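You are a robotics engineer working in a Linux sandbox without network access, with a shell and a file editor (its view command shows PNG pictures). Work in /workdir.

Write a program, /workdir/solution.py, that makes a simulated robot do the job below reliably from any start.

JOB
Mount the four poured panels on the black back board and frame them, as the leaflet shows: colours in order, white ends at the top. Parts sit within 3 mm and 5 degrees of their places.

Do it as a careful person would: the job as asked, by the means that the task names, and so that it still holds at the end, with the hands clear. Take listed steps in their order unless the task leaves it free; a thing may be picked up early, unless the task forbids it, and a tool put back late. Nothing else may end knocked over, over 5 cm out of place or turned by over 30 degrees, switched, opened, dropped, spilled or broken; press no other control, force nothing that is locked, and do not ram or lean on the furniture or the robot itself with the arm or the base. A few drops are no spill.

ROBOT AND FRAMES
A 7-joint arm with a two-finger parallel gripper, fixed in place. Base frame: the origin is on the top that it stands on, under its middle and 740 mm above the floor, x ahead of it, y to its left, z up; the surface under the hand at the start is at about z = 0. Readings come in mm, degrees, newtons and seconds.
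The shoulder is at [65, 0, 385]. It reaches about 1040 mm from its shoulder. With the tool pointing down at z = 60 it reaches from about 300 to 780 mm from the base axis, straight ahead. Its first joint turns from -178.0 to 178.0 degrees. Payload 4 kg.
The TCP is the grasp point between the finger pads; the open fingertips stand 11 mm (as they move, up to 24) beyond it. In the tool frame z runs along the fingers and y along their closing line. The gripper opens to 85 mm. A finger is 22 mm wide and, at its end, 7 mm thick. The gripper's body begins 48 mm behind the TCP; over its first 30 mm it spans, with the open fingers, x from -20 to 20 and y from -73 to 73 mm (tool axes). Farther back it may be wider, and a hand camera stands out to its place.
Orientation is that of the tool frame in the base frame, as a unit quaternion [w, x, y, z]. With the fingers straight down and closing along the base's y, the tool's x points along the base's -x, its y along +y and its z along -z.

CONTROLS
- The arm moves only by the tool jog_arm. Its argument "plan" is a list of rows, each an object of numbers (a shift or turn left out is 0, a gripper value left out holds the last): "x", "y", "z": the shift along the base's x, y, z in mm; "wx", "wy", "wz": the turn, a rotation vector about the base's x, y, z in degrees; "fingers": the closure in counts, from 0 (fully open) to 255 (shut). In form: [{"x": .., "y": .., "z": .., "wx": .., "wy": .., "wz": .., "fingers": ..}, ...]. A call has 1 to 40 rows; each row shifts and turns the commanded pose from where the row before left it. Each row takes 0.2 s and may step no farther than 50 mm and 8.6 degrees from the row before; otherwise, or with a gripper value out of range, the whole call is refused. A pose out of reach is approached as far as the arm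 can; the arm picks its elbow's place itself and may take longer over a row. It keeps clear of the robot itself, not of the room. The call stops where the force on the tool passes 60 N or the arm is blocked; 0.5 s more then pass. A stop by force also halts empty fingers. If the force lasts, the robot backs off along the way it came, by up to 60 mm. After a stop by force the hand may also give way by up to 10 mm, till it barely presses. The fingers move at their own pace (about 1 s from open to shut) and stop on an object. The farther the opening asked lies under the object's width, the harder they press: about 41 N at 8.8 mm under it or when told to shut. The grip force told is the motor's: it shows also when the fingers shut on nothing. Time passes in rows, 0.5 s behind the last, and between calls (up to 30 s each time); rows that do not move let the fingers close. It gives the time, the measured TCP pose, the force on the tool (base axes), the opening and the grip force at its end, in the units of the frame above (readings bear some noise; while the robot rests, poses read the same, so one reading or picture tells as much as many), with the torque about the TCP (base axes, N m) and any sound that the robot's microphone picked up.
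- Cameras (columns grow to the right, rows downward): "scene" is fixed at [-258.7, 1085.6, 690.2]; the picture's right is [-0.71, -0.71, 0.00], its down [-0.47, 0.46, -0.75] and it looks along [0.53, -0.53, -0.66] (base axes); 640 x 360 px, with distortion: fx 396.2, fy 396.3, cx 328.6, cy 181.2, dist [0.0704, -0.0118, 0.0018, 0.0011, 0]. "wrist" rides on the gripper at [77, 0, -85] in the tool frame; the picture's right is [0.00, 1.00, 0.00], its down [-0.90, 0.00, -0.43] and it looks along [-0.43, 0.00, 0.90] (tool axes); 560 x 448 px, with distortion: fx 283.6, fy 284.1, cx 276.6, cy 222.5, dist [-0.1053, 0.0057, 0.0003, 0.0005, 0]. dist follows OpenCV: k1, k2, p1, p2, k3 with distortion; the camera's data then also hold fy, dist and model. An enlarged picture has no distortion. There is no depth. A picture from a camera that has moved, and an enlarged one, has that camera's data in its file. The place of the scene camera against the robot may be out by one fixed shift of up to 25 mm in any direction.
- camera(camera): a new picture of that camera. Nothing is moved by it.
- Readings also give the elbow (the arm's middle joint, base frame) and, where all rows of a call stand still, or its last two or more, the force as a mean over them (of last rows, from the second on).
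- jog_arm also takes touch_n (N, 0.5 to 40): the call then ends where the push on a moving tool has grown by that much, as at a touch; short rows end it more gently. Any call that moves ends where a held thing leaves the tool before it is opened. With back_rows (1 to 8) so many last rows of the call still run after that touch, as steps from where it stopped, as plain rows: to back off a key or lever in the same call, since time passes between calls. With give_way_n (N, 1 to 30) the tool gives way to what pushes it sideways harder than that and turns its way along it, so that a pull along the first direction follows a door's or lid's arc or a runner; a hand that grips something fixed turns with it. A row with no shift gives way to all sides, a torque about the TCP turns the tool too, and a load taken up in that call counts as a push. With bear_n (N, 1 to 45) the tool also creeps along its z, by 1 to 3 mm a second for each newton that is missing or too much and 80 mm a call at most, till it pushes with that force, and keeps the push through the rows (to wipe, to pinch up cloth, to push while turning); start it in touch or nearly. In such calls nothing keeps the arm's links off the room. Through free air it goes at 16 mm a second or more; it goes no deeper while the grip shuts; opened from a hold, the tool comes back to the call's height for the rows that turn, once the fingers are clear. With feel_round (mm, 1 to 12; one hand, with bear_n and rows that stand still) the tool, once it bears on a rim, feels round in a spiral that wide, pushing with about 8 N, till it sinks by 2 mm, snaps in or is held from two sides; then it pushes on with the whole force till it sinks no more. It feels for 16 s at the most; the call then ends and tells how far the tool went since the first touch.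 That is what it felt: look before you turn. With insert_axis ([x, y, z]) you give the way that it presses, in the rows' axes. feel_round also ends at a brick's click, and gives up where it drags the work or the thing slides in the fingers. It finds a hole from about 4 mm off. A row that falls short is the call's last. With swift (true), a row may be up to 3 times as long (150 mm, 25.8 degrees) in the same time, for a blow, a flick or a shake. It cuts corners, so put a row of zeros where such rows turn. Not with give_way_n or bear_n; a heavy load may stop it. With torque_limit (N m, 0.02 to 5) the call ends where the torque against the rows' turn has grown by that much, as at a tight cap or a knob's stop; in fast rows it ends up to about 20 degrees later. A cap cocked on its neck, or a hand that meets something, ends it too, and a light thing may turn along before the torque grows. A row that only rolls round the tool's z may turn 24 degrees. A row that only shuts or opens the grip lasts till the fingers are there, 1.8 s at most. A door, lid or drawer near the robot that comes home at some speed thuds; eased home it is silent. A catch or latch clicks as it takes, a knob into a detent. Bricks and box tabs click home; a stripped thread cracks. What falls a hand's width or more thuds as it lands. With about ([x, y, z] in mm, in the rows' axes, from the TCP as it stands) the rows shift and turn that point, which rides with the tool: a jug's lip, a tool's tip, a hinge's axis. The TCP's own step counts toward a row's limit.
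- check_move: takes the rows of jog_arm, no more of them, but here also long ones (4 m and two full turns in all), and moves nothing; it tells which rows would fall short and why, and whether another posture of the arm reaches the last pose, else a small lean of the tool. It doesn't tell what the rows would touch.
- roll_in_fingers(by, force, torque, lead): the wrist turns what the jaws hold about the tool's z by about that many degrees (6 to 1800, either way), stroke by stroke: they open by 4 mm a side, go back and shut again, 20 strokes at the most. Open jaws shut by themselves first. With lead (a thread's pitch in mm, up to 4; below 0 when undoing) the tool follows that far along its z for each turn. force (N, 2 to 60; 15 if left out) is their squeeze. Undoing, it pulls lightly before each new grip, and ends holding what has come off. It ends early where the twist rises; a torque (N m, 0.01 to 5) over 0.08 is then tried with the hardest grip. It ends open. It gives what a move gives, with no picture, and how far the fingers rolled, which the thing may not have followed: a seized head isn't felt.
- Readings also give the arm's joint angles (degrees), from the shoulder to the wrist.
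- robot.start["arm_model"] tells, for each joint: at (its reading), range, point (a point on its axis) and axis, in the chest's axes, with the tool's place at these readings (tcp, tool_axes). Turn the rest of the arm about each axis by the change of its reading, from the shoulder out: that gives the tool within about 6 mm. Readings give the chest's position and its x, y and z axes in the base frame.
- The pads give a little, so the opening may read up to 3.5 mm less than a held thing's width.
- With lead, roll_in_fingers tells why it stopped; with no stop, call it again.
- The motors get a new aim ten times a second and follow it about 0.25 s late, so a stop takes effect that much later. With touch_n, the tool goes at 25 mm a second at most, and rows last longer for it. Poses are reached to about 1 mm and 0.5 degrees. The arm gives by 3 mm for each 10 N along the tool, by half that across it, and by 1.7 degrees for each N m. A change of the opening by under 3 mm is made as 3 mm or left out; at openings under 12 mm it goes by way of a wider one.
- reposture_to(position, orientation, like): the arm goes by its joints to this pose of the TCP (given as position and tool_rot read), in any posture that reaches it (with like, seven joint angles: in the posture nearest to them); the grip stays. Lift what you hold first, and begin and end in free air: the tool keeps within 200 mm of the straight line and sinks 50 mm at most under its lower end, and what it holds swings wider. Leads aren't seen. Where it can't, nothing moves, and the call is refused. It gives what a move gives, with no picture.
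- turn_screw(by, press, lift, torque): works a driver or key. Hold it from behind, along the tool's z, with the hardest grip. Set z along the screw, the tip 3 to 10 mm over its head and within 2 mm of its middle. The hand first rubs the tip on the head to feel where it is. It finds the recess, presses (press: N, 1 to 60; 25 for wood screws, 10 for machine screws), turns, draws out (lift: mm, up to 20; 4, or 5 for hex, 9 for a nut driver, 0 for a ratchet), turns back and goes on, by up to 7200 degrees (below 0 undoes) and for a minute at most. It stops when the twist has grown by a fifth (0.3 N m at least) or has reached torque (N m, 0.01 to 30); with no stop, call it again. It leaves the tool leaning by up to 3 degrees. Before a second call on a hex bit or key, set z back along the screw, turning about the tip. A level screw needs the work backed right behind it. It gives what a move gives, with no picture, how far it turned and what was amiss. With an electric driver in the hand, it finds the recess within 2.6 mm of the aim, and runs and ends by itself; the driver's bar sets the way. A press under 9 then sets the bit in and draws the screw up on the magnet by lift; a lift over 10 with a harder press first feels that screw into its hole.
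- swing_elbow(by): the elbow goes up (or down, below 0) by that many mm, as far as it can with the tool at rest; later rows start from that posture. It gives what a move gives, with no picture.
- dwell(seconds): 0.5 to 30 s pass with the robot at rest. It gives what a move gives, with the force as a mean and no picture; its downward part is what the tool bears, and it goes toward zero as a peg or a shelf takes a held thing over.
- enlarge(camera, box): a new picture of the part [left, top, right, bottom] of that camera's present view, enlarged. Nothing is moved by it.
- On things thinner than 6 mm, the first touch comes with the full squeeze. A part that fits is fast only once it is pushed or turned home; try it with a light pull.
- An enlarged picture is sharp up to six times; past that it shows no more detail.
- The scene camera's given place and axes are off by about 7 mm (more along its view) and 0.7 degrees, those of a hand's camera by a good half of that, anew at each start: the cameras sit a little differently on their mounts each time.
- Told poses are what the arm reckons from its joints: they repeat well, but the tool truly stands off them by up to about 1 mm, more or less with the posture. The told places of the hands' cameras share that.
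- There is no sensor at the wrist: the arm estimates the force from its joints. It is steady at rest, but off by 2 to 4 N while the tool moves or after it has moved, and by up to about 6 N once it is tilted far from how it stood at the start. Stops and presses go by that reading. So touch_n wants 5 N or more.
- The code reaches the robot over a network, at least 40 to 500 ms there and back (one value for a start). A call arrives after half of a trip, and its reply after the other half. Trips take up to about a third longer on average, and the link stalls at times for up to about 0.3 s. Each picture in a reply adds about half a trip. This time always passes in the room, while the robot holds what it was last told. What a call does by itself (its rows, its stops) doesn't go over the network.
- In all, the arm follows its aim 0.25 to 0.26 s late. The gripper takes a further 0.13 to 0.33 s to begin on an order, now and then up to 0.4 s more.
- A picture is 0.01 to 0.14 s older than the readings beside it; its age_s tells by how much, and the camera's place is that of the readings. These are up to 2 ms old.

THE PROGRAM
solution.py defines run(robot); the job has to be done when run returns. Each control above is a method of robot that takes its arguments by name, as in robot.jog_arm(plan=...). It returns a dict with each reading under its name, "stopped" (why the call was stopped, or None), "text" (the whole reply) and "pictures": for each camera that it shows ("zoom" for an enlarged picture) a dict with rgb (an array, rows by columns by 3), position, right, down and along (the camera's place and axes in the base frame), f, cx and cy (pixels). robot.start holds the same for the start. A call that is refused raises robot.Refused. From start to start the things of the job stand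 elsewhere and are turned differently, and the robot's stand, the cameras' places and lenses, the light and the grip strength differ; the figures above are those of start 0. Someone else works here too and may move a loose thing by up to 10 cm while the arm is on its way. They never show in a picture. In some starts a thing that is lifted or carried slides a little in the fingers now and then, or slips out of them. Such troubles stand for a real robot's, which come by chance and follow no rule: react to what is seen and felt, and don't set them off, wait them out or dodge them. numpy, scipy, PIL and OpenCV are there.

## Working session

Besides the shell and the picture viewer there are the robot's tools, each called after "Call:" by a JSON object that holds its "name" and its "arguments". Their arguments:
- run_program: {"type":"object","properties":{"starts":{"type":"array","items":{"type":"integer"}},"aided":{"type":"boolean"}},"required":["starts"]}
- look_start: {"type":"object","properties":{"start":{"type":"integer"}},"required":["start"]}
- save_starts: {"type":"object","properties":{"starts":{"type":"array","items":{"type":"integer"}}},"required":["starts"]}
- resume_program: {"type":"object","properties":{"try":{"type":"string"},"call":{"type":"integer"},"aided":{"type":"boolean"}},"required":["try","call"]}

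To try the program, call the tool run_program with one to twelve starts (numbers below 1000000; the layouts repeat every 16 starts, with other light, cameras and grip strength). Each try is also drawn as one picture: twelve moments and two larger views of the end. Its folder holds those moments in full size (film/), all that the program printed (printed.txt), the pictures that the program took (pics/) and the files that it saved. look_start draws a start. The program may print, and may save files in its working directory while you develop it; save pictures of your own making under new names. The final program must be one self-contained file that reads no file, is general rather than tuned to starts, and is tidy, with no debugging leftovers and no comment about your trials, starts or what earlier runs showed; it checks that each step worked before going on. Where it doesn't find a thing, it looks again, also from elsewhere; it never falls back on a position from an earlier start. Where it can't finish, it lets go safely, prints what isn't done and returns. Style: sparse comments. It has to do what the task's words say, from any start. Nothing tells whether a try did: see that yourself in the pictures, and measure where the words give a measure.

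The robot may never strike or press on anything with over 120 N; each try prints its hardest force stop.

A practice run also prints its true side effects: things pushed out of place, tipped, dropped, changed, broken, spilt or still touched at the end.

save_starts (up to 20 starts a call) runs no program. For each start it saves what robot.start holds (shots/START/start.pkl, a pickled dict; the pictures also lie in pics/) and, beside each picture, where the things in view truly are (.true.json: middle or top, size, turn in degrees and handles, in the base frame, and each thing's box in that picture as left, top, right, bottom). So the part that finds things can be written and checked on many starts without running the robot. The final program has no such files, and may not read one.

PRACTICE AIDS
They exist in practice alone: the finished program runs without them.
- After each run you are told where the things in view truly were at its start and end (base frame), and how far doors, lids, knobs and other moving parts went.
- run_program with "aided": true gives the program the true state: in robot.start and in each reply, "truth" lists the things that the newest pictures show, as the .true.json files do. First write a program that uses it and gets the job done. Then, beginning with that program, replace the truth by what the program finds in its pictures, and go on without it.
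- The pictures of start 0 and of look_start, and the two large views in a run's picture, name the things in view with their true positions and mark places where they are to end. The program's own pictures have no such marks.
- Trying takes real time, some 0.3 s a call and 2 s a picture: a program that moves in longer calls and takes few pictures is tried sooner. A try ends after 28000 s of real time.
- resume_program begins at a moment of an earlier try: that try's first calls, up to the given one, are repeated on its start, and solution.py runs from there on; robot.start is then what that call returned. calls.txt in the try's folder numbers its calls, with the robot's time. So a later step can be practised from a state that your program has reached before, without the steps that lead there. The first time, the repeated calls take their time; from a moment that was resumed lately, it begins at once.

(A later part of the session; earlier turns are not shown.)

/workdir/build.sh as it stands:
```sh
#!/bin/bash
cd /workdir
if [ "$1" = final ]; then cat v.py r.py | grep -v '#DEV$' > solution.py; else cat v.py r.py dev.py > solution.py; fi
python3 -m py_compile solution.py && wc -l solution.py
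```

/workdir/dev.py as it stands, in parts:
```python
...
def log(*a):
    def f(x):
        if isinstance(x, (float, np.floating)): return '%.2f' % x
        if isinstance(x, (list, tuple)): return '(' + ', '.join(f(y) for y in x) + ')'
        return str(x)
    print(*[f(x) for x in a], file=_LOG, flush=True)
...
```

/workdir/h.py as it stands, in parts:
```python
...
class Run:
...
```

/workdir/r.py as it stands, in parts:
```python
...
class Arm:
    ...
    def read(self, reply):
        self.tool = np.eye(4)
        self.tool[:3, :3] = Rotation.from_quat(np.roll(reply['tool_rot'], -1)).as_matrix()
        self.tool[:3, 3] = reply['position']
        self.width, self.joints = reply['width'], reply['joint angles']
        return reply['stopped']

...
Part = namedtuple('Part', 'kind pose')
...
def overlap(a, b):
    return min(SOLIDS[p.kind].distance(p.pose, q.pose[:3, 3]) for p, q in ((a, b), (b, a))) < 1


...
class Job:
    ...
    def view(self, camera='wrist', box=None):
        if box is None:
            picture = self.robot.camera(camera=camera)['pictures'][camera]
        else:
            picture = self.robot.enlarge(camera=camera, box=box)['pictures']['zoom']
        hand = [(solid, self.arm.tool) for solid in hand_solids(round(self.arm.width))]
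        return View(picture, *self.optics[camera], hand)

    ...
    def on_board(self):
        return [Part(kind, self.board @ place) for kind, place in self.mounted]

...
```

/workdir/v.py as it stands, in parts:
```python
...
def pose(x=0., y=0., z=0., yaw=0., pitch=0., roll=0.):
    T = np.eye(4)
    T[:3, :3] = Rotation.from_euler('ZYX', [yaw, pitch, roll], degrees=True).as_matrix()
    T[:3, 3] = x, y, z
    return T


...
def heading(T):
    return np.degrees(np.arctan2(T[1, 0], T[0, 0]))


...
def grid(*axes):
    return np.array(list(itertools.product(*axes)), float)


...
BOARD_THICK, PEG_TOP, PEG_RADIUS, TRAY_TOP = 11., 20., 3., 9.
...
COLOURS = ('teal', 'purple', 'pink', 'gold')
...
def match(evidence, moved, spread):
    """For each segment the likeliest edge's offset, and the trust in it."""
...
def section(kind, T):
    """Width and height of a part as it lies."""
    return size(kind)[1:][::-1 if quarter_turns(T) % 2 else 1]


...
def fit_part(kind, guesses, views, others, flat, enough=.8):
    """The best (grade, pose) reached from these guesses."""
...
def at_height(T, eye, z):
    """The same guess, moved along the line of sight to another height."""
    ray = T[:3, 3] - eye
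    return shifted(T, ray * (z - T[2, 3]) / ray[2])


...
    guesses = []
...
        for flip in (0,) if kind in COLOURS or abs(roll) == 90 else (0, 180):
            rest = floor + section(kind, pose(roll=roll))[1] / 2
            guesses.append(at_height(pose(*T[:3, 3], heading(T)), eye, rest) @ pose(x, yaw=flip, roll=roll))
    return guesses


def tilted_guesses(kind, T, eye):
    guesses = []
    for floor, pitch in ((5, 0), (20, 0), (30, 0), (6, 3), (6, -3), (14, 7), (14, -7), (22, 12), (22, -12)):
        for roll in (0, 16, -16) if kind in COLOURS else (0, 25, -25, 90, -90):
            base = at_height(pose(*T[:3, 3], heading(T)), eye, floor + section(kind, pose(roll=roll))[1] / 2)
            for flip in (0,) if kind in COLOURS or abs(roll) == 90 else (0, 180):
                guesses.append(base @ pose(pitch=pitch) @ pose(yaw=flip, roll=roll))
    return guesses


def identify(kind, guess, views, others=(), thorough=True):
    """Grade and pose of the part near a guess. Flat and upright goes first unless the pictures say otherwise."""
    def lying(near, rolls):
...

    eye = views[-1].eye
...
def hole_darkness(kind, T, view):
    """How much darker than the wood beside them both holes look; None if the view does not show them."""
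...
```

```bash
        """Go to a pose by the shortest way that keeps the hand and its load off the leaflet."""
        step = 28. if self.held else 40.
        away = np.zeros(3) if self.leaflet is None else self.leaflet[:3, 0]
        wanted = min(0, self.margin(self.arm.tool, self.held), self.margin(goal, self.held)) - 8
        detours = sorted(grid([0, 35, 70, 120], [0, 60, 130, 220]), key=lambda d: d @ [1, 3 if self.held else .6])
        best = None
        for (out, rise), window in itertools.product(detours, ((0, 1), (0, .55), (.45, 1))):
            poses = self.arm.path(goal, step, out * away + [0, 0, rise], window)
            room = min(self.margin(T, self.held) for T in poses)
            if best is None or room > min(best[0] + 3, wanted):
                best = room, poses
                how = out, rise, window  #DEV
            if room > wanted:
                break
        log('travel room %.0f' % best[0], how)  #DEV
        self.arm.follow(best[1], step)

    def carrying_height(self):
        return max([PEG_TOP] + [corners(*part)[:, 2].max() for part in self.on_board() + self.loose]) + 10

    def rise(self, height):
        if self.arm.tool[2, 3] < height - 5:
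            goal = shifted(self.arm.tool, (0, 0, height - self.arm.tool[2, 3]))
            inward = -pose(yaw=self.arm.bearing(goal[:3, 3]))[:3, 0]
            self.arm.glide(shifted(goal, inward * max(0, norm(self.arm.wrist(goal)) - FAR - 10) * 1.3), 35.)

    # ------------------------------------------------------------ the board and its surroundings

    def get_bearings(self):
        """Find the board, calibrate the cameras on it and note where the trays and the leaflet stand."""
        scene = self.view('scene')
        self.rise(310)
        for bearing in (None, 45, 10, 80, -25, 115, -60):
            if bearing is None:
                guess = locate_board(scene, (400, 330), 520, 5.)
            else:
                point = self.arm.shoulder * [1, 1, 0] + 520 * pose(yaw=bearing)[:3, 0]
                guess = locate_board(self.look_at(point, 440), point, 300, rise=10)
                scene = self.view('scene')
            if guess is not None:
                self.board = guess
                self.read_scene(scene)
                if self.calibrate():
                    break
        else:
            raise Trouble('the back board was not found')
        self.read_scene(scene)
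        if self.leaflet is None or len(self.trays) < 2:
            self.read_scene(self.view('scene'))
        # The board has no mark: its top is the far side for someone who reads the leaflet.
        ahead = self.board[:2, 3] - scene.eye[:2]
        ahead = ahead / norm(ahead) - (0 if self.leaflet is None else self.leaflet[:2, 0])
        if self.board[:2, 1] @ ahead < 0:
            self.board = self.board @ pose(yaw=180)
        log('board', self.board[:2, 3], heading(self.board), 'mount', untwist(self.optics['wrist'][0]), 'grey', self.optics['wrist'][1])  #DEV

    def read_scene(self, scene):
        seen = locate_board(scene, self.board[:2, 3], 220, 5.)
        if seen is not None and norm(self.board[:2, 3] - seen[:2, 3]) < 50:
            scene.set_mount(inv(scene.told) @ shifted(scene.pose, self.board[:3, 3] - seen[:3, 3]))
        scene.grey = board_grey(scene, self.board)
        self.optics['scene'] = inv(scene.told) @ scene.pose, scene.grey
        leaflet = spot_leaflet(scene, self.board)
        self.leaflet = self.leaflet if leaflet is None else leaflet
        self.trays = max(spot_trays(scene, self.board[:2, 3], 560), self.trays, key=len)
        log('trays', [T[:2, 3] for T in self.trays])  #DEV

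    def calibrate(self):
        """Work out the wrist camera's true mount from views of the board; tell whether they agree."""
        side = np.sign(self.arm.joints[6]) or 1
        self.optics['wrist'] = np.eye(4), (0., 0.)
        views, fits, error = [], [], 0.
        for distance, roll, aside in ((380, 100, 0), (360, 0, 120), (360, 0, -120), (290, -90, 0), (250, 0, 0)):
            view = self.look_at(self.board[:3, 3], distance, roll * side, aside)
            seen = locate_board(view, self.board[:2, 3], 280, 3., rise=10)
            if seen is None and not views:
                return False
            guesses = [self.board] * bool(views) + ([] if seen is None else [self.same_way_up(seen)])
            view = self.view(box=view.box(np.vstack([apply(T, BOARD.corners) for T in guesses]), 12))
            T, evidence = best_fit(
                fit(board_model(), shifted(guess, (0, 0, z)), [view], [10, 10, 10, 2, 2, 3], (5, 3, 2, 1, .5, .3))
                for guess in guesses for z in (0, -8, 8))
            log('cal view', share(evidence), untwist(inv(self.board) @ T))  #DEV
            if evidence is not None and share(evidence, on_pegs(evidence)) > .5:
                views.append(view)
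                fits.append((T, evidence))
                mount, self.board, error = calibrate(views, fits)
                self.optics['wrist'] = mount, board_grey(view, self.board)
                log('cal error', error, untwist(mount))  #DEV
        return len(views) > 3 and error < .25

    def same_way_up(self, T):
        return T if T[:2, 0] @ self.board[:2, 0] > 0 else T @ pose(yaw=180)

    def fit_board(self, view, guesses=()):
        """The board as this view shows it, near its known pose or one of the guesses."""
        model, leeway = board_model(self.mounted), [4, 4, .5, .1, .1, 2]
        T, evidence = fit(model, self.board, [view], leeway, (2., 1., .5, .3))
        if share(evidence) < .75:
            T, evidence = best_fit([(T, evidence)] + [fit(model, guess, [view], leeway, (6., 4., 2., 1., .5, .3))
                                                      for guess in (self.board, *guesses)])
        log('fit_board', untwist(inv(self.board) @ T), 'share %.2f' % share(evidence))  #DEV
        self.board_lost = share(evidence) < .6
        if self.board_lost:
            raise Trouble('the back board is not where it was')
        self.board = level(T)
        return T

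    def find_board_again(self):
        centre = self.board[:3, 3]
        for distance, roll in ((380, 0), (430, 60), (430, -60)):
            view = self.look_at(centre, distance, roll)
            seen = locate_board(view, centre, 320, 3.)
            guesses = [] if seen is None else [self.same_way_up(seen)]
            for kind, place in self.mounted[:len(COLOURS)]:
                for _, guess in spot_parts(view, kind, centre, 300, count=1):
                    guesses.append(level(identify(kind, guess, [view], thorough=False)[1] @ inv(place)))
            with suppress(Trouble):
                return self.fit_board(view, guesses)
        raise Trouble('the back board was not found again')

    # ------------------------------------------------------------ finding loose parts

    def missing(self, kind):
        return sum(slot.kind == kind for slot in SLOTS) - sum(part.kind == kind for part in self.mounted)

    def take_stock(self, view, centre, wanted=None):
        """Bring the list of loose parts up to date with what a view shows around a point."""
        found = []
        for kind in filter(self.missing, SOLIDS):
            for _, guess in spot_parts(view, kind, centre, 250, count=2 if kind in COLOURS else 5):
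                if kind == wanted or not any(overlap(Part(kind, guess), part) for part in self.on_board()):
                    value, T = identify(kind, guess, [view], thorough=kind == wanted)
                    found.append((value, Part(kind, T)))
        log('stock', [(p.kind, round(v, 2), p.pose[:3, 3].round()) for v, p in found if v > .25])  #DEV
        fresh = []
        for value, part in sorted(found, key=first, reverse=True):
            if value > .4 and not any(overlap(part, other) for other in fresh + self.on_board()):
                fresh.append((part))
        out_of_sight = [part for part in self.loose if not any(overlap(part, other) for other in fresh)
                        and (norm(part.pose[:2, 3] - centre[:2]) > 150 or not view.sees(corners(*part)).all())]
        self.loose = []
        for part in fresh + out_of_sight:
            if sum(other.kind == part.kind for other in self.loose) < self.missing(part.kind):
                self.loose.append(part)

    def survey(self, point, wanted=None):
        point = np.r_[point[:2], 15.]
        view = self.look_at(point, 380)
        self.take_stock(view, point, wanted)
        for i, tray in enumerate(self.trays):
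            if norm(tray[:2, 3] - point[:2]) < 100:
                model = solid_model(TRAY, self.bodies(), outline_only=True)
                T, evidence = best_fit(fit(model, guess, [view], (20, 20, .5, .1, .1, 10), (8, 5, 3, 2, 1))
                                       for guess in [tray] + spot_trays(view, point, 300)[:1])
                log('tray', untwist(inv(tray) @ T), share(evidence))  #DEV
                if share(evidence) > .5:
                    self.trays[i] = level(T)

    def hiding_places(self):
        yield from [] if self.last_seen is None else [self.last_seen]
        yield from sorted((T[:3, 3] for T in self.trays), key=lambda point: norm(point - self.arm.tool[:3, 3]))
        yield self.board[:3, 3]
        for angle in range(0, 360, 45):
            point = self.board[:3, 3] + 300 * pose(yaw=angle)[:3, 0]
            if 300 < norm((point - self.arm.shoulder)[:2]) < 860:
                yield point

    def nearest(self, kind, point):
        parts = [part for part in self.loose if part.kind == kind]
        return min(parts, key=lambda part: norm(part.pose[:2, 3] - point[:2]), default=None)

    def forget(self, part):
        self.loose = [other for other in self.loose if other is not part]

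    def examine(self, part):
        """The part as a close view shows it, with that view; None if it is not there."""
        kind, centre = part.kind, part.pose[:3, 3]
        view = self.look_at(centre, 340 if kind == 'long' else 280)
        self.take_stock(view, centre)
        seen = self.nearest(kind, centre)
        if seen is not None and norm(seen.pose[:3, 3] - centre) < 120:
            part = seen
            self.forget(seen)
        view = self.view(box=view.box(corners(*part), 14))
        value, T = identify(kind, part.pose, [view], self.bodies())
        log('find', kind, 'grade %.2f' % value, T[:3, 3], 'yaw %.1f slope %.1f' % (heading(T), slope(T)))  #DEV
        if value < .52 or any(overlap(Part(kind, T), other) for other in self.on_board()):
            return None
        if kind not in COLOURS:
            views = [view]
            roll = (heading(T) - self.arm.bearing(T[:3, 3]) + 90) % 180 - 90
            for aside in (-150, 150) if quarter_turns(T) % 2 else ():
                views.append(self.view(box=self.look_at(T[:3, 3], 260, roll, aside).box(corners(kind, T))))
            T = holes_down(kind, T, views)
        return Part(kind, T), view

    def find(self, kind):
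        """A loose part of this kind and a close view of it."""
        for place in itertools.chain([None], self.hiding_places()):
            if place is not None:
                self.survey(place, kind)
            for _ in range(2):
                part = self.nearest(kind, self.arm.shoulder)
                if part is not None:
                    self.last_seen = part.pose[:3, 3]
                    self.forget(part)
                    found = self.examine(part)
                    if found:
                        return found
        raise Trouble('the part was not found')

    # ------------------------------------------------------------ picking up

    def grasps(self, part, purpose):
        """Holds on a part, as (cost, hold, opening), that suit this purpose."""
        kind, T = part
        half, (width, height) = size(kind)[0] / 2, section(kind, T)
        pitches, rolls, skews = [0, -5, 5, -10, 10, -15, 15], [0], [0]
        if purpose == 'mount':  # a rail's end has to stay in view
            offsets, gaps = {'long': [35, 47, 59], 'short': [0, 12, 24]}.get(kind, [0, -12, 12, -24, 24]), [3, 5.5]
        elif purpose == 'turn over':
            offsets, gaps = [45], [height / 2]
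        else:
            offsets, gaps = np.array([0, -1, 1, -2, 2, -3, 3]) * (half - 20) / 3, [2.5, 8]
            pitches = range(-10, 51, 10)
            rolls = [0, -4, 4, -8, 8] if kind in COLOURS else [0, -5, 5, -10, 10, -15, 15, -22, 22]
            skews = [0, -10, 10, -20, 20, -30, 30] if kind in COLOURS else [0]
        lying = pose(roll=-90 * quarter_turns(T))
        for flip, along, pitch, roll, skew, gap in grid([0, 180], offsets, pitches, rolls, skews, gaps):
            hold = pose(yaw=flip) @ pose(along, yaw=skew, roll=180 + roll) @ pose(pitch=pitch)
            opening = min(85, width + 15 + .9 * abs(skew) + .3 * abs(roll))
            lowest = 11 * abs(hold[2, 0]) + (opening / 2 + 7.5) * abs(hold[2, 1])
            hold = lying @ pose(z=gap - height / 2 + lowest) @ hold @ pose(z=-finger_reach(width))
            cost = abs(pitch) * (.5 if purpose == 'bring nearer' else 1) + 2 * abs(roll) + 1.5 * abs(skew)
            self.why = flip, along, pitch, roll, skew, gap  #DEV
            yield cost + .35 * abs(along - offsets[0]) + 3 * (gap - gaps[0]), hold, opening

    def plan_grasp(self, part, slot):
        """A grasp from which the part can be mounted or righted, else one good enough to bring it nearer."""
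        kind, T = part
        for purpose, least_slack in (('turn over' if quarter_turns(T) else 'mount', 0), ('bring nearer', -10)):
            options = []
            for cost, hold, opening in self.grasps(part, purpose):
                tool = T @ hold
                slack = self.arm.slack(tool)
                if slack < least_slack:
                    continue
                wound = abs(self.arm.roll(tool))
                if purpose == 'mount':
                    placed = self.board @ slot.pose @ hold
                    wound = max(wound, abs(self.arm.roll(placed)))
                    mitre_edge_on = kind not in COLOURS and abs(abs(apply(hold, CAMERA)[0]) - size(kind)[0] / 2) < 13
                    cost += 3 * max(0, 5 - self.margin(placed)) + 15 * mitre_edge_on
                cost += 2 * max(0, 3 - slack) + .05 * wound + max(0, wound - 135)
                cost += 30 * sum(norm(difference(tool, failed)) < 10 for failed in self.failed_grasps)
                options.append((cost, hold, opening))
                whys[id(hold)] = self.why  #DEV
            for cost, hold, widest in sorted(options, key=first):
                for opening in (widest, widest - 7):
                    tool = T @ hold
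                    if self.margin(tool) > -12 and self.clearance(apply(tool, hand_skin(round(opening)))) > 1.5:
                        log('grasp', purpose, whys[id(hold)], 'opening', opening, 'cost %.0f slack %.0f roll %.0f margin %.0f' % (cost, self.arm.slack(tool), self.arm.roll(tool), self.margin(tool)))  #DEV
                        return Grasp(hold, opening, purpose)
        raise Trouble('no grasp reaches the part')

    def pick(self, part, view, grasp):
        """Take up a part that was found in this view."""
        kind, T = part
        closing = (T @ grasp.hold)[:3, 1]
        up = np.array([0, 0, 1.]) - closing[2] * closing
        self.travel(shifted(T @ grasp.hold, 85 * up))
        self.arm.open_to(grasp.opening)
        views = [self.view()] + [view] * (not lies_flat(T))
        T, evidence = fit(solid_model(SOLIDS[kind], self.bodies()), T, views, leeway_of(T, lies_flat(T)), FINE)
        log('hover', untwist(inv(part.pose) @ T), 'share %.2f' % (evidence is not None and share(evidence, evidence['view'] == 0)))  #DEV
        if evidence is None or share(evidence, evidence['view'] == 0) < .42:
            raise Trouble('the part has been moved')
        goal = T @ grasp.hold
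        self.arm.glide(shifted(goal, 26 * up))
        blocked = self.arm.glide(goal, 5., touch_n=8)
        if not blocked and norm(difference(self.arm.tool, goal)) > 2:
            blocked = self.arm.glide(goal, 3., touch_n=8)
        if blocked:
            raise Trouble('the fingers met something')
        log('at grasp', untwist(inv(goal) @ self.arm.tool))  #DEV
        self.arm.open_to(0)
        width = section(kind, T)[0]
        if not width - 4 < self.arm.width < (grasp.opening - 3 if grasp.purpose == 'bring nearer' else width + 2.5):
            self.arm.open_to(grasp.opening)
            raise Trouble('the fingers did not close on the part')
        self.first_grip = squared(inv(self.arm.tool) @ T, width)
        self.held = Part(kind, self.first_grip)
        self.arm.lift(max(15, self.carrying_height() - corners(kind, T)[:, 2].min()), 10.)
        self.check_hold(self.view())

    def check_hold(self, view):
        """Measure how the part sits in the fingers, in which it may have slid; tell whether it was seen."""
        kind, grip = self.held
        tool, pads = self.arm.tool, pose(z=finger_reach(self.arm.width) - 6)

        def attempt(guess, prior, leeway):
            T, evidence = fit(solid_model(SOLIDS[kind]), tool @ guess, [view], rolled(leeway, pad_axis(grip) - 1),
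                              FINE, tool @ prior)
            return end_to_end(evidence), inv(tool) @ T

        value, steady = attempt(grip, self.first_grip, (4, 1.5, .4, .1, .1, 1))
        best = value + .06, steady
        for x, z, pitch in grid([0, -8, 8, -16, 16, -26, 26, -38, 38], [0, 4], [0, -5, 5, -12, 12]):
            if best[0] > .8:
                break
            guess = pose(z=z) @ pads @ pose(pitch=pitch) @ inv(pads) @ grip @ pose(x)
            best = max(best, attempt(guess, guess, (6, 1.5, 3, .1, 4, 1.5)), key=first)
        log('hold %.2f' % best[0], 'steady' if best[1] is steady else 'SLID %.2f' % value, untwist(inv(grip) @ best[1]), 'from first', untwist(inv(self.first_grip) @ best[1]))  #DEV
        if best[0] > .6:
            self.held = Part(kind, best[1])
            if best[1] is not steady:
                self.first_grip = best[1]
        view.blockers.append((SOLIDS[kind], self.in_hand().pose))
        return best[0] > .6

    # ------------------------------------------------------------ putting down

    def set_down(self):
        """Lay the held part on a free spot of a tray where the upright hand reaches it."""
        kind, now = self.in_hand()
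        lying = pose(z=TRAY_TOP + section(kind, now)[1] / 2, roll=90 * quarter_turns(now))
        options = []
        for tray in self.trays:
            for x, y, yaw in grid(range(-140, 141, 20), range(-100, 101, 20), range(0, 360, 15)):
                on_tray = pose(x, y, 0, yaw) @ lying
                overhang = (abs(corners(kind, on_tray)[:, :2]) - [150, 110]).max()
                if overhang < (0 if kind in COLOURS else 25):
                    T = tray @ on_tray
                    cost = .05 * norm(T[:3, 3] - now[:3, 3]) + .1 * abs(wrap(heading(T) - heading(now)))
                    cost += .3 * max(0, overhang) + max(0, 25 - self.arm.slack(tool_pose(T[:3, 3] + [0, 0, 16], 0)))
                    options.append((cost, T))
        self.bring_over(options, lambda tool: self.clearance(apply(tool, hand_skin(round(self.arm.width)))) > 0)
        self.lower()

    def turn_over(self):
        """Set the held part down rolled, with the fingers beyond a tray's edge, so that it settles on its next face."""
        def hand_is_free(tool):
            skin = hand_skin(round(self.arm.width + 8))
            return all(self.clearance(apply(shifted(tool, back * way_out(tool)), skin)) > -2 for back in (0, 20, 40))

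        def way_out(tool):
            return -tool[:3, 2] * [1, 1, 0] / norm(tool[:2, 2])

        kind, now = self.in_hand()
        turns = quarter_turns(now)
        leaning = pose(roll=90 * turns + (-TIP_OVER if turns == 1 else TIP_OVER))
        gripped = inv(self.held.pose)[0, 3]
        leaning = pose(-gripped, 0, TRAY_TOP - corners(kind, leaning)[:, 2].min()) @ leaning
        options = []
        for tray, yaw in itertools.product(self.trays, range(0, 360, 90)):
            depth, breadth = (120, 160) if yaw % 180 else (160, 120)
            for along in range(25 - breadth, breadth - 20, 15):
                T = tray @ pose(yaw=yaw) @ pose(depth + 20, along, 0, 0 if gripped > 0 else 180) @ leaning
                wrist = self.arm.wrist(T @ inv(self.held.pose)) + self.arm.shoulder
                options.append((.05 * norm(wrist - self.board[:3, 3]), T))
        self.bring_over(options, hand_is_free)
        self.arm.lift(TRAY_TOP + 6 - corners(*self.in_hand())[:, 2].min(), 10.)
        self.arm.glide(shifted(self.arm.tool, (0, 0, TRAY_TOP - 1 - corners(*self.in_hand())[:, 2].min())), 1.5, touch_n=6)
        self.let_go(self.arm.width + 8, 40 * way_out(self.arm.tool))

    def bring_over(self, options, hand_is_free):
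        """Carry the held part over the cheapest of these (cost, pose) places that has room for it and the hand."""
        def total(option):
            tool = option[1] @ inv(grip)
            bend = self.arm.bend(tool)
            return option[0] + max(0, 25 - bend, bend - 95) + max(0, abs(self.arm.roll(tool)) - 115)

        kind, grip = self.held
        for cost, T in sorted(options, key=total):
            tool, skin = T @ inv(grip), apply(T, SOLIDS[kind].skin)
            others = self.bodies() + [(BOARD, self.board)]
            if (self.margin(tool, self.held) > 0 and all(solid.distance(U, skin).min() > 22 for solid, U in others)
                    and hand_is_free(tool)):
                log('set_down cost %.0f' % total((cost, T)), T[:3, 3], heading(T), 'bend %.0f roll %.0f' % (self.arm.bend(tool), self.arm.roll(tool)))  #DEV
                self.travel(shifted(tool, (0, 0, self.carrying_height() + 5 - TRAY_TOP)))
                self.check_hold(self.view())
                return
        raise Trouble('there is no free spot for the part')

    def lower(self):
        """Lower the held part until it rests on something, and let go."""
        kind, T = self.in_hand()
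        free = self.clearance(apply(T, SOLIDS[kind].skin))
        if free > 8:
            self.arm.lift(6 - free, 10.)
        self.arm.glide(shifted(self.arm.tool, (0, 0, -corners(*self.in_hand())[:, 2].min() - 3)), 2., touch_n=6)
        self.let_go(self.arm.width + 14)

    def let_go(self, opening, way_out=None):
        part, self.held = self.in_hand(), None
        self.loose.append(part)
        self.last_seen = part.pose[:3, 3]
        self.arm.open_to(opening)
        if way_out is not None:
            self.arm.glide(shifted(self.arm.tool, way_out), 4.)
        self.rise(110)

    def free_hand(self):
        """Put down whatever the hand still holds, and get clear."""
        for put_down in (self.set_down, self.lower):
            if self.held:
                with suppress(Trouble):
                    self.arm.open_to(0)
                    if self.arm.width > 8:
                        self.arm.lift(max(0, self.carrying_height() - corners(*self.in_hand())[:, 2].min()), 8.)
                        put_down()
        if self.held:
            self.let_go(self.arm.width + 14)
        self.rise(110)
        if self.arm.width < 80:
            self.arm.open_to(85)

    # ------------------------------------------------------------ mounting

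    def sight(self):
        """Measure the held part and the board in one picture."""
        view = self.view()
        if not self.check_hold(view):
            raise Trouble('the part has shifted in the fingers')
        return self.fit_board(view)

    def line_up(self, slot, dx, dy):
        """Bring the holes just over their pegs."""
        for _ in range(5):
            goal = self.sight() @ slot.pose @ pose(dx, dy, PEG_LENGTH + 3.5)
            miss = holes(slot.kind, goal) - holes(*self.in_hand())
            log('miss', miss.ravel())  #DEV
            if norm(miss[:, :2]).max() < .5 and abs(miss[:, 2]).max() < 1.3:
                return
            self.arm.glide(goal @ inv(self.held.pose), 8.)

    def height_over(self, slot):
        return (inv(self.board @ slot.pose) @ self.in_hand().pose)[2, 3]

    def mount_part(self, slot):
        def over(out, up):
            return self.board @ slot.pose @ pose(0, out, up) @ inv(self.held.pose)

        self.travel(over(0 if slot.kind in COLOURS else 22, self.carrying_height() - BOARD_THICK))
        self.sight()
        out = 2 if slot.kind == 'short' else 0  # past the mitres of the long rails
        self.arm.glide(over(out, self.height_over(slot)))
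        self.arm.glide(over(out, PEG_LENGTH + 3.5), 5., touch_n=8)
        for dx, dy in ((0, 0), (0, 0), (1.2, 0), (-1.2, 0), (0, 1), (0, -1), (2.3, 0), (-2.3, 0)):
            self.line_up(slot, dx, dy)
            for force in (6, 9):
                if self.height_over(slot) > 3:
                    self.arm.glide(shifted(self.arm.tool, (0, 0, -self.height_over(slot) - 4)), 1.5, touch_n=force)
                    log('push', force, 'height %.1f' % self.height_over(slot))  #DEV
            if self.height_over(slot) < 4:
                break
            self.arm.lift(PEG_LENGTH + 4.5 - self.height_over(slot), 4.)
        else:
            raise Trouble('the part does not go onto its pegs')
        self.held = None
        self.mounted.append(slot)
        self.arm.open_to(self.arm.width + 6)
        self.free_hand()

    def inspect(self, slots):
        """Look at mounted parts from two sides; those that do not sit on their pegs count as loose again."""
        middle = np.mean([slot.pose[:3, 3] for slot in slots], 0)
        views, boards = [], []
        for side in (-1, 1):
            point = apply(self.board, middle * .6 + side * np.array([45, 45, 0]))
            views.append(self.look_at(point, 270 if len(slots) == 1 else 320))
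            boards.append(self.fit_board(views[-1]))
        for view, seen in zip(views, boards):
            view.set_mount(inv(view.told) @ self.board @ inv(seen) @ view.pose)
        for slot in slots:
            rest = [part for part in self.mounted if part is not slot]
            place = self.board @ slot.pose
            model = solid_model(SOLIDS[slot.kind], [(SOLIDS[kind], self.board @ T) for kind, T in rest])
            tilt = np.degrees(PEG_LENGTH / 2 / HOLE_X[slot.kind])
            fits = [fit(model, place @ pose(z=z, pitch=pitch), views, (3, 3, 3, 1, 2, 2), FINE)
                    for z, pitch in ((0, 0), (PEG_LENGTH / 2, tilt), (PEG_LENGTH / 2, -tilt), (PEG_LENGTH, 0))]
            T, evidence = max(fits, key=lambda f: share(f[1]) + .04 * (f is fits[0]))
            log('inspect', slot.kind, untwist(inv(place) @ T), 'error %.1f' % norm(holes(slot.kind, T) - holes(slot.kind, place)).max(), [share(e) for _, e in fits], 'colour %.2f' % colour_share(slot.kind, T, views))  #DEV
            if share(evidence) < .5 or not seated(slot.kind, T, place):
                self.mounted = rest
                self.loose.append(Part(slot.kind, T))

    # ------------------------------------------------------------ the whole

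    def is_mounted(self, slot):
        return any(part is slot for part in self.mounted)

    def fetch(self, slot):
        """Take a part of the slot's kind one step on: nearer, upright or onto its pegs."""
        part, view = self.find(slot.kind)
        if seated(slot.kind, part.pose, self.board @ slot.pose):
            self.mounted.append(slot)
            return
        self.leaflet = spot_leaflet(self.view('scene'), self.board, self.leaflet)
        try:
            grasp = self.plan_grasp(part, slot)
            self.failed_grasps.append(part.pose @ grasp.hold)
            self.pick(part, view, grasp)
        finally:
            if not self.held:
                self.loose.append(part)
        self.failed_grasps.pop()
        if grasp.purpose == 'mount':
            self.mount_part(slot)
        elif grasp.purpose == 'turn over':
            self.turn_over()
        else:
            self.set_down()

    def keep_trying(self, step, tries):
        """Repeat a step until it tells that it has worked."""
        reason = 'a part does not stay on its pegs'
        for _ in range(tries):
            try:
                self.free_hand()
                if self.board_lost:
                    self.find_board_again()
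                if step():
                    return
            except (Trouble, self.robot.Refused) as trouble:
                log('TROUBLE', trouble)  #DEV
                reason = trouble
        raise Trouble(reason)

    def fill(self, slot):
        if not self.is_mounted(slot):
            self.fetch(slot)
        if self.is_mounted(slot):
            self.inspect([slot])
        return self.is_mounted(slot)

    def work(self):
        self.keep_trying(lambda: self.get_bearings() or True, 2)
        for tray in sorted(self.trays, key=lambda T: self.arm.bearing(T[:3, 3])):
            self.keep_trying(lambda: self.survey(tray[:3, 3]) or True, 2)
        for _ in range(3):
            for slot in SLOTS:
                if not self.is_mounted(slot):
                    log('=====', slot.kind)  #DEV
                    self.keep_trying(lambda: self.fill(slot), 12)
            self.keep_trying(lambda: self.inspect(SLOTS) or True, 3)
            if len(self.mounted) == len(SLOTS):
                return


def run(robot):
    job = Job(robot)
    try:
        job.work()
    except Trouble as trouble:
        print('Stopped:', trouble)
    with suppress(Trouble, robot.Refused):
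        job.free_hand()
        job.rise(200)
    undone = [slot.kind + (' panel' if slot.kind in COLOURS else ' rail') for slot in SLOTS if not job.is_mounted(slot)]
    print('Not mounted: ' + ', '.join(undone) if undone else 'All four panels are mounted and framed.')
whys = {}  #DEV
'''
body=body.replace("fresh.append((part))","fresh.append(part)")
open('r.py','w').write(head+body)
s=open('v.py').read()
s=s.replace("from collections import namedtuple\n","from collections import namedtuple\nfrom contextlib import suppress\n")
s=s.replace('''def solid_model(''','''def best_fit(fits):
    return max(fits, key=lambda result: share(result[1]))


def solid_model(''')
s=s.replace('''np.float32)


def edge_peaks(''','''np.float32)
FINE = (2., 1., .5, .3, .2)  # how far an edge may lie off the model, round by round


def edge_peaks(''')
open('v.py','w').write(s)
h=open('h.py').read()
h=h.replace("j.mount,j.grey=s.mount,s.grey;","j.optics['wrist']=s.mount,s.grey;").replace("j.hand()","[(so,j.arm.tool) for so in hand_solids(round(j.arm.width))]")
open('h.py','w').write(h)
EOF
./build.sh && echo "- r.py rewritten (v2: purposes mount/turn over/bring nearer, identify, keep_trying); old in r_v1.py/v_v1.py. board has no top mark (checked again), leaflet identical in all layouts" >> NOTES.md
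cat > tv8.py <<'EOF'
import json,time
from h import *
from tv7 import truth
EOF
sed -i 's/^for d in sys.argv\[1:\]:/for d in (sys.argv[1:] if __name__=="__main__" else []):/; s/^exec(open(.v.py.).read())//' tv7.py
cat >> tv8.py <<'EOF'
for d in sys.argv[1:]:
    R=Run(d); tr=truth(int(d.split('start')[1])); lines=R.log.split('\n'); print('==',d); k=0
    trays=[np.array([float(x) for x in t.split()]) for t in re.findall(r'\[(.*?)\]',[l for l in lines if l.startswith('leaflet')][-1].split('trays')[1])]
    for n,l in enumerate(lines):
        m=re.match(r'   #(\d+) (camera|enlarge)',l)
        if m: last=int(m[1])
        if l.startswith('stock') and k<2:
            k+=1; j=R.job(last); v=R.view(last); c=min(trays,key=lambda t:norm(t-j.arm.tool[:2,3])); t0=time.time()
            j.take_stock(v,np.r_[c,15])
            print('   %.1fs'%(time.time()-t0),[(p.kind,round(min(norm(t[1]-p.pose[:3,3]) for t in tr if t[0]==p.kind))) for p in j.loose])
EOF
OMP_NUM_THREADS=1 python3 tv8.py 011_start0 011_start1 011_start4 011_start5 > o1.txt & OMP_NUM_THREADS=1 python3 tv8.py 011_start6 011_start8 011_start11 > o2.txt; wait; cat o1.txt o2.txt | sed 's/\[[^]]*\.\]//g' | cut -c1-260
```

```text
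1499 solution.py
== 011_start0
stock ((long, 0.66, ), (long, 0.64, ), (long, 0.66, ), (long, 0.66, ), (long, 0.28, ), (short, 0.67, ), (short, 0.49, ), (short, 0.52, ), (short, 0.50, ), (short, 0.41, ))
   2.4s [('short', 1), ('long', 2), ('long', 1)]
stock ((teal, 0.81, ), (teal, 0.42, ), (purple, 0.37, ), (purple, 0.52, ), (pink, 0.49, ), (pink, 0.37, ), (gold, 0.67, ), (gold, 0.34, ))
   1.6s [('teal', 2), ('gold', 10), ('purple', 10), ('pink', 1)]
== 011_start1
stock ((long, 0.78, ), (long, 0.80, ), (long, 0.48, ), (long, 0.52, ), (long, 0.35, ), (short, 0.87, ), (short, 0.74, ), (short, 0.56, ), (short, 0.55, ), (short, 0.63, ))
   2.3s [('short', 0), ('long', 0), ('long', 1), ('short', 1)]
stock ((teal, 0.74, ), (teal, 0.47, ), (purple, 0.59, ), (pink, 0.72, ), (pink, 0.44, ), (gold, 0.88, ), (gold, 0.46, ))
   1.6s [('gold', 1), ('teal', 1), ('pink', 2), ('purple', 1)]
== 011_start4
stock ((long, 0.76, ), (long, 0.67, ), (long, 0.45, ), (long, 0.33, ), (long, 0.51, ), (short, 0.72, ), (short, 0.86, ), (short, 0.58, ), (short, 0.62, ), (short, 0.58, ))
   2.1s [('short', 1), ('long', 1), ('short', 0), ('long', 1)]
stock ((teal, 0.71, ), (teal, 0.43, ), (purple, 0.54, ), (purple, 0.81, ), (pink, 0.88, ), (pink, 0.46, ), (gold, 0.38, ), (gold, 0.79, ), (short, 0.28, ))
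   1.8s [('pink', 1), ('purple', 0), ('gold', 0), ('teal', 1)]
== 011_start5
stock ((long, 0.77, ), (long, 0.68, ), (long, 0.48, ), (long, 0.47, ), (long, 0.77, ), (short, 0.89, ), (short, 0.69, ), (short, 0.60, ), (short, 0.60, ), (short, 0.59, ))
   2.1s [('short', 2), ('long', 1), ('short', 1), ('long', 1)]
stock ((teal, 0.88, ), (teal, 0.41, ), (purple, 0.75, ), (purple, 0.52, ), (pink, 0.90, ), (pink, 0.51, ), (gold, 0.86, ), (gold, 0.46, ), (long, 0.29, ), (long, 0.35, ), (short, 0.36, ), (short, 0.37, ))
   2.4s [('pink', 2), ('teal', 1), ('gold', 1), ('purple', 2)]
== 011_start6
stock ((long, 0.67, ), (long, 0.42, ), (long, 0.31, ), (long, 0.48, ), (long, 0.53, ), (short, 0.61, ), (short, 0.75, ), (short, 0.61, ), (short, 0.76, ), (short, 0.50, ))
   2.3s [('short', 2), ('short', 2), ('long', 3)]
stock ((teal, 0.73, ), (teal, 0.33, ), (purple, 0.84, ), (purple, 0.40, ), (pink, 0.57, ), (pink, 0.48, ), (gold, 0.46, ), (gold, 0.78, ))
   1.7s [('purple', 3), ('gold', 12), ('teal', 10), ('pink', 2)]
== 011_start8
stock ((long, 0.78, ), (long, 0.69, ), (long, 0.30, ), (long, 0.47, ), (long, 0.50, ), (short, 0.69, ), (short, 0.54, ), (short, 0.73, ), (short, 0.58, ), (short, 0.59, ))
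   2.3s [('long', 1), ('short', 2), ('long', 1), ('short', 0)]
stock ((teal, 0.83, ), (teal, 0.44, ), (purple, 0.37, ), (purple, 0.79, ), (pink, 0.83, ), (pink, 0.47, ), (gold, 0.71, ), (gold, 0.36, ))
   1.4s [('teal', 2), ('pink', 3), ('purple', 3), ('gold', 9)]
== 011_start11
stock ((long, 0.77, ), (long, 0.73, ), (long, 0.77, ), (long, 0.53, ), (long, 0.36, ), (short, 0.74, ), (short, 0.83, ), (short, 0.59, ), (short, 0.60, ), (short, 0.53, ))
   2.2s [('short', 1), ('long', 2), ('short', 2), ('long', 1)]
stock ((teal, 0.88, ), (teal, 0.44, ), (purple, 0.85, ), (purple, 0.42, ), (pink, 0.76, ), (pink, 0.44, ), (gold, 0.39, ), (gold, 0.79, ))
   1.4s [('teal', 1), ('purple', 2), ('gold', 1), ('pink', 2)]
```

```bash
cd /workdir && python3 - <<'EOF'
s=open('v.py').read()
old=s[s.index("def flat_guesses("):s.index("def tilted_guesses(")]
new='''def flat_guesses(kind, T, eye, floor, rolls):
    guesses = []
    for roll, x in grid(rolls, [0, 6, -6] + [-22] * (kind in COLOURS and any(rolls))):
        for flip in (0,) if kind in COLOURS or abs(roll) == 90 else (0, 180):
            rest = floor + section(kind, pose(roll=roll))[1] / 2
            guesses.append(at_height(pose(*T[:3, 3], heading(T)), eye, rest) @ pose(x, yaw=flip, roll=roll))
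    return guesses


'''
s=s.replace(old,new)
s=s.replace('''        return fit_part(kind, flat_guesses(kind, near, eye, rolls), views, others, True)
''','''        on_tray, on_table = (fit_part(kind, flat_guesses(kind, near, eye, floor, rolls), views, others, True)
                             for floor in (TRAY_TOP, 0))
        return on_table if on_table[0] > on_tray[0] + (.03 if thorough else .1) else on_tray
''')
open('v.py','w').write(s)
r=open('r.py').read()
r=r.replace('''        if value < .52 or any(overlap(Part(kind, T), other) for other in self.on_board()):
            return None
''','''        if value < .52 or any(overlap(Part(kind, T), other) for other in self.on_board()):
            return None
        if kind == 'long' and any(identify('short', T @ pose(x), [view], thorough=False)[0] > value + .1
                                  for x in (-40, 40)):
            return None
''')
open('r.py','w').write(r)
EOF
./build.sh; cat > tv9.py <<'EOF'
from h import *
for d in sys.argv[1:]:
    R=Run(d); lines=R.log.split('\n'); out=[]
    for n,l in enumerate(lines):
        m=re.match(r'   #(\d+) (camera|enlarge)',l)
        if m: last=int(m[1])
        m=re.match(r'find (long|short) grade (\S+) \[(.*?)\] yaw (\S+) slope (\S+)',l)
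        if m and float(m[2])>.6:
            kind=m[1]; p=np.array([float(x) for x in m[3].split()]); v=R.view(last)
            g,T=identify(kind,pose(*p,float(m[4])),[v])
            o='short' if kind=='long' else 'long'
            out.append('%s %.2f vs %.2f top %s'%(kind,g,max(identify(o,T@pose(x),[v],thorough=o=='long')[0] for x in(-40,40)),'%.2f'%(hole_darkness(kind,T@pose(pitch=180),v) or -9)))
    print(d,' | '.join(out))
EOF
OMP_NUM_THREADS=1 python3 tv9.py 011_start0 011_start1 011_start4 011_start5 > o1.txt & OMP_NUM_THREADS=1 python3 tv9.py 011_start6 011_start8 011_start11 > o2.txt; wait; cat o1.txt o2.txt
```

```text
1504 solution.py
011_start0 long 0.64 vs 0.50 top 0.00 | long 0.68 vs 0.47 top -0.01 | long 0.69 vs 0.54 top 0.01 | short 0.69 vs 0.46 top -0.01 | short 0.71 vs 0.42 top -0.01
011_start1 long 0.82 vs 0.62 top 0.01 | long 0.78 vs 0.58 top 0.00 | long 0.77 vs 0.59 top -0.00 | short 0.77 vs 0.49 top 0.02 | short 0.78 vs 0.49 top -0.01
011_start4 long 0.77 vs 0.58 top -0.01 | long 0.78 vs 0.58 top 0.00 | short 0.78 vs 0.49 top 0.00 | short 0.70 vs 0.50 top -0.00
011_start5 long 0.78 vs 0.59 top 0.01 | long 0.80 vs 0.58 top -0.01 | short 0.77 vs 0.50 top -0.01 | short 0.77 vs 0.49 top -0.00
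011_start6 long 0.73 vs 0.54 top 0.00 | long 0.73 vs 0.55 top 0.01 | long 0.73 vs 0.55 top 0.00 | long 0.74 vs 0.55 top -0.01 | long 0.74 vs 0.54 top 0.01 | long 0.78 vs 0.55 top -0.01 | short 0.72 vs 0.48 top 0.01 | short 0.81 vs 0.49 top -0.01
011_start8 long 0.70 vs 0.51 top -0.01 | long 0.75 vs 0.52 top 0.00 | long 0.74 vs 0.51 top -0.02 | long 0.76 vs 0.55 top -0.03 | short 0.65 vs 0.48 top -0.01 | short 0.81 vs 0.49 top 0.01 | short 0.76 vs 0.46 top -0.01
011_start11 long 0.79 vs 0.58 top 0.01 | long 0.80 vs 0.60 top -0.00 | short 0.79 vs 0.51 top 0.01 | short 0.80 vs 0.50 top -0.01
```

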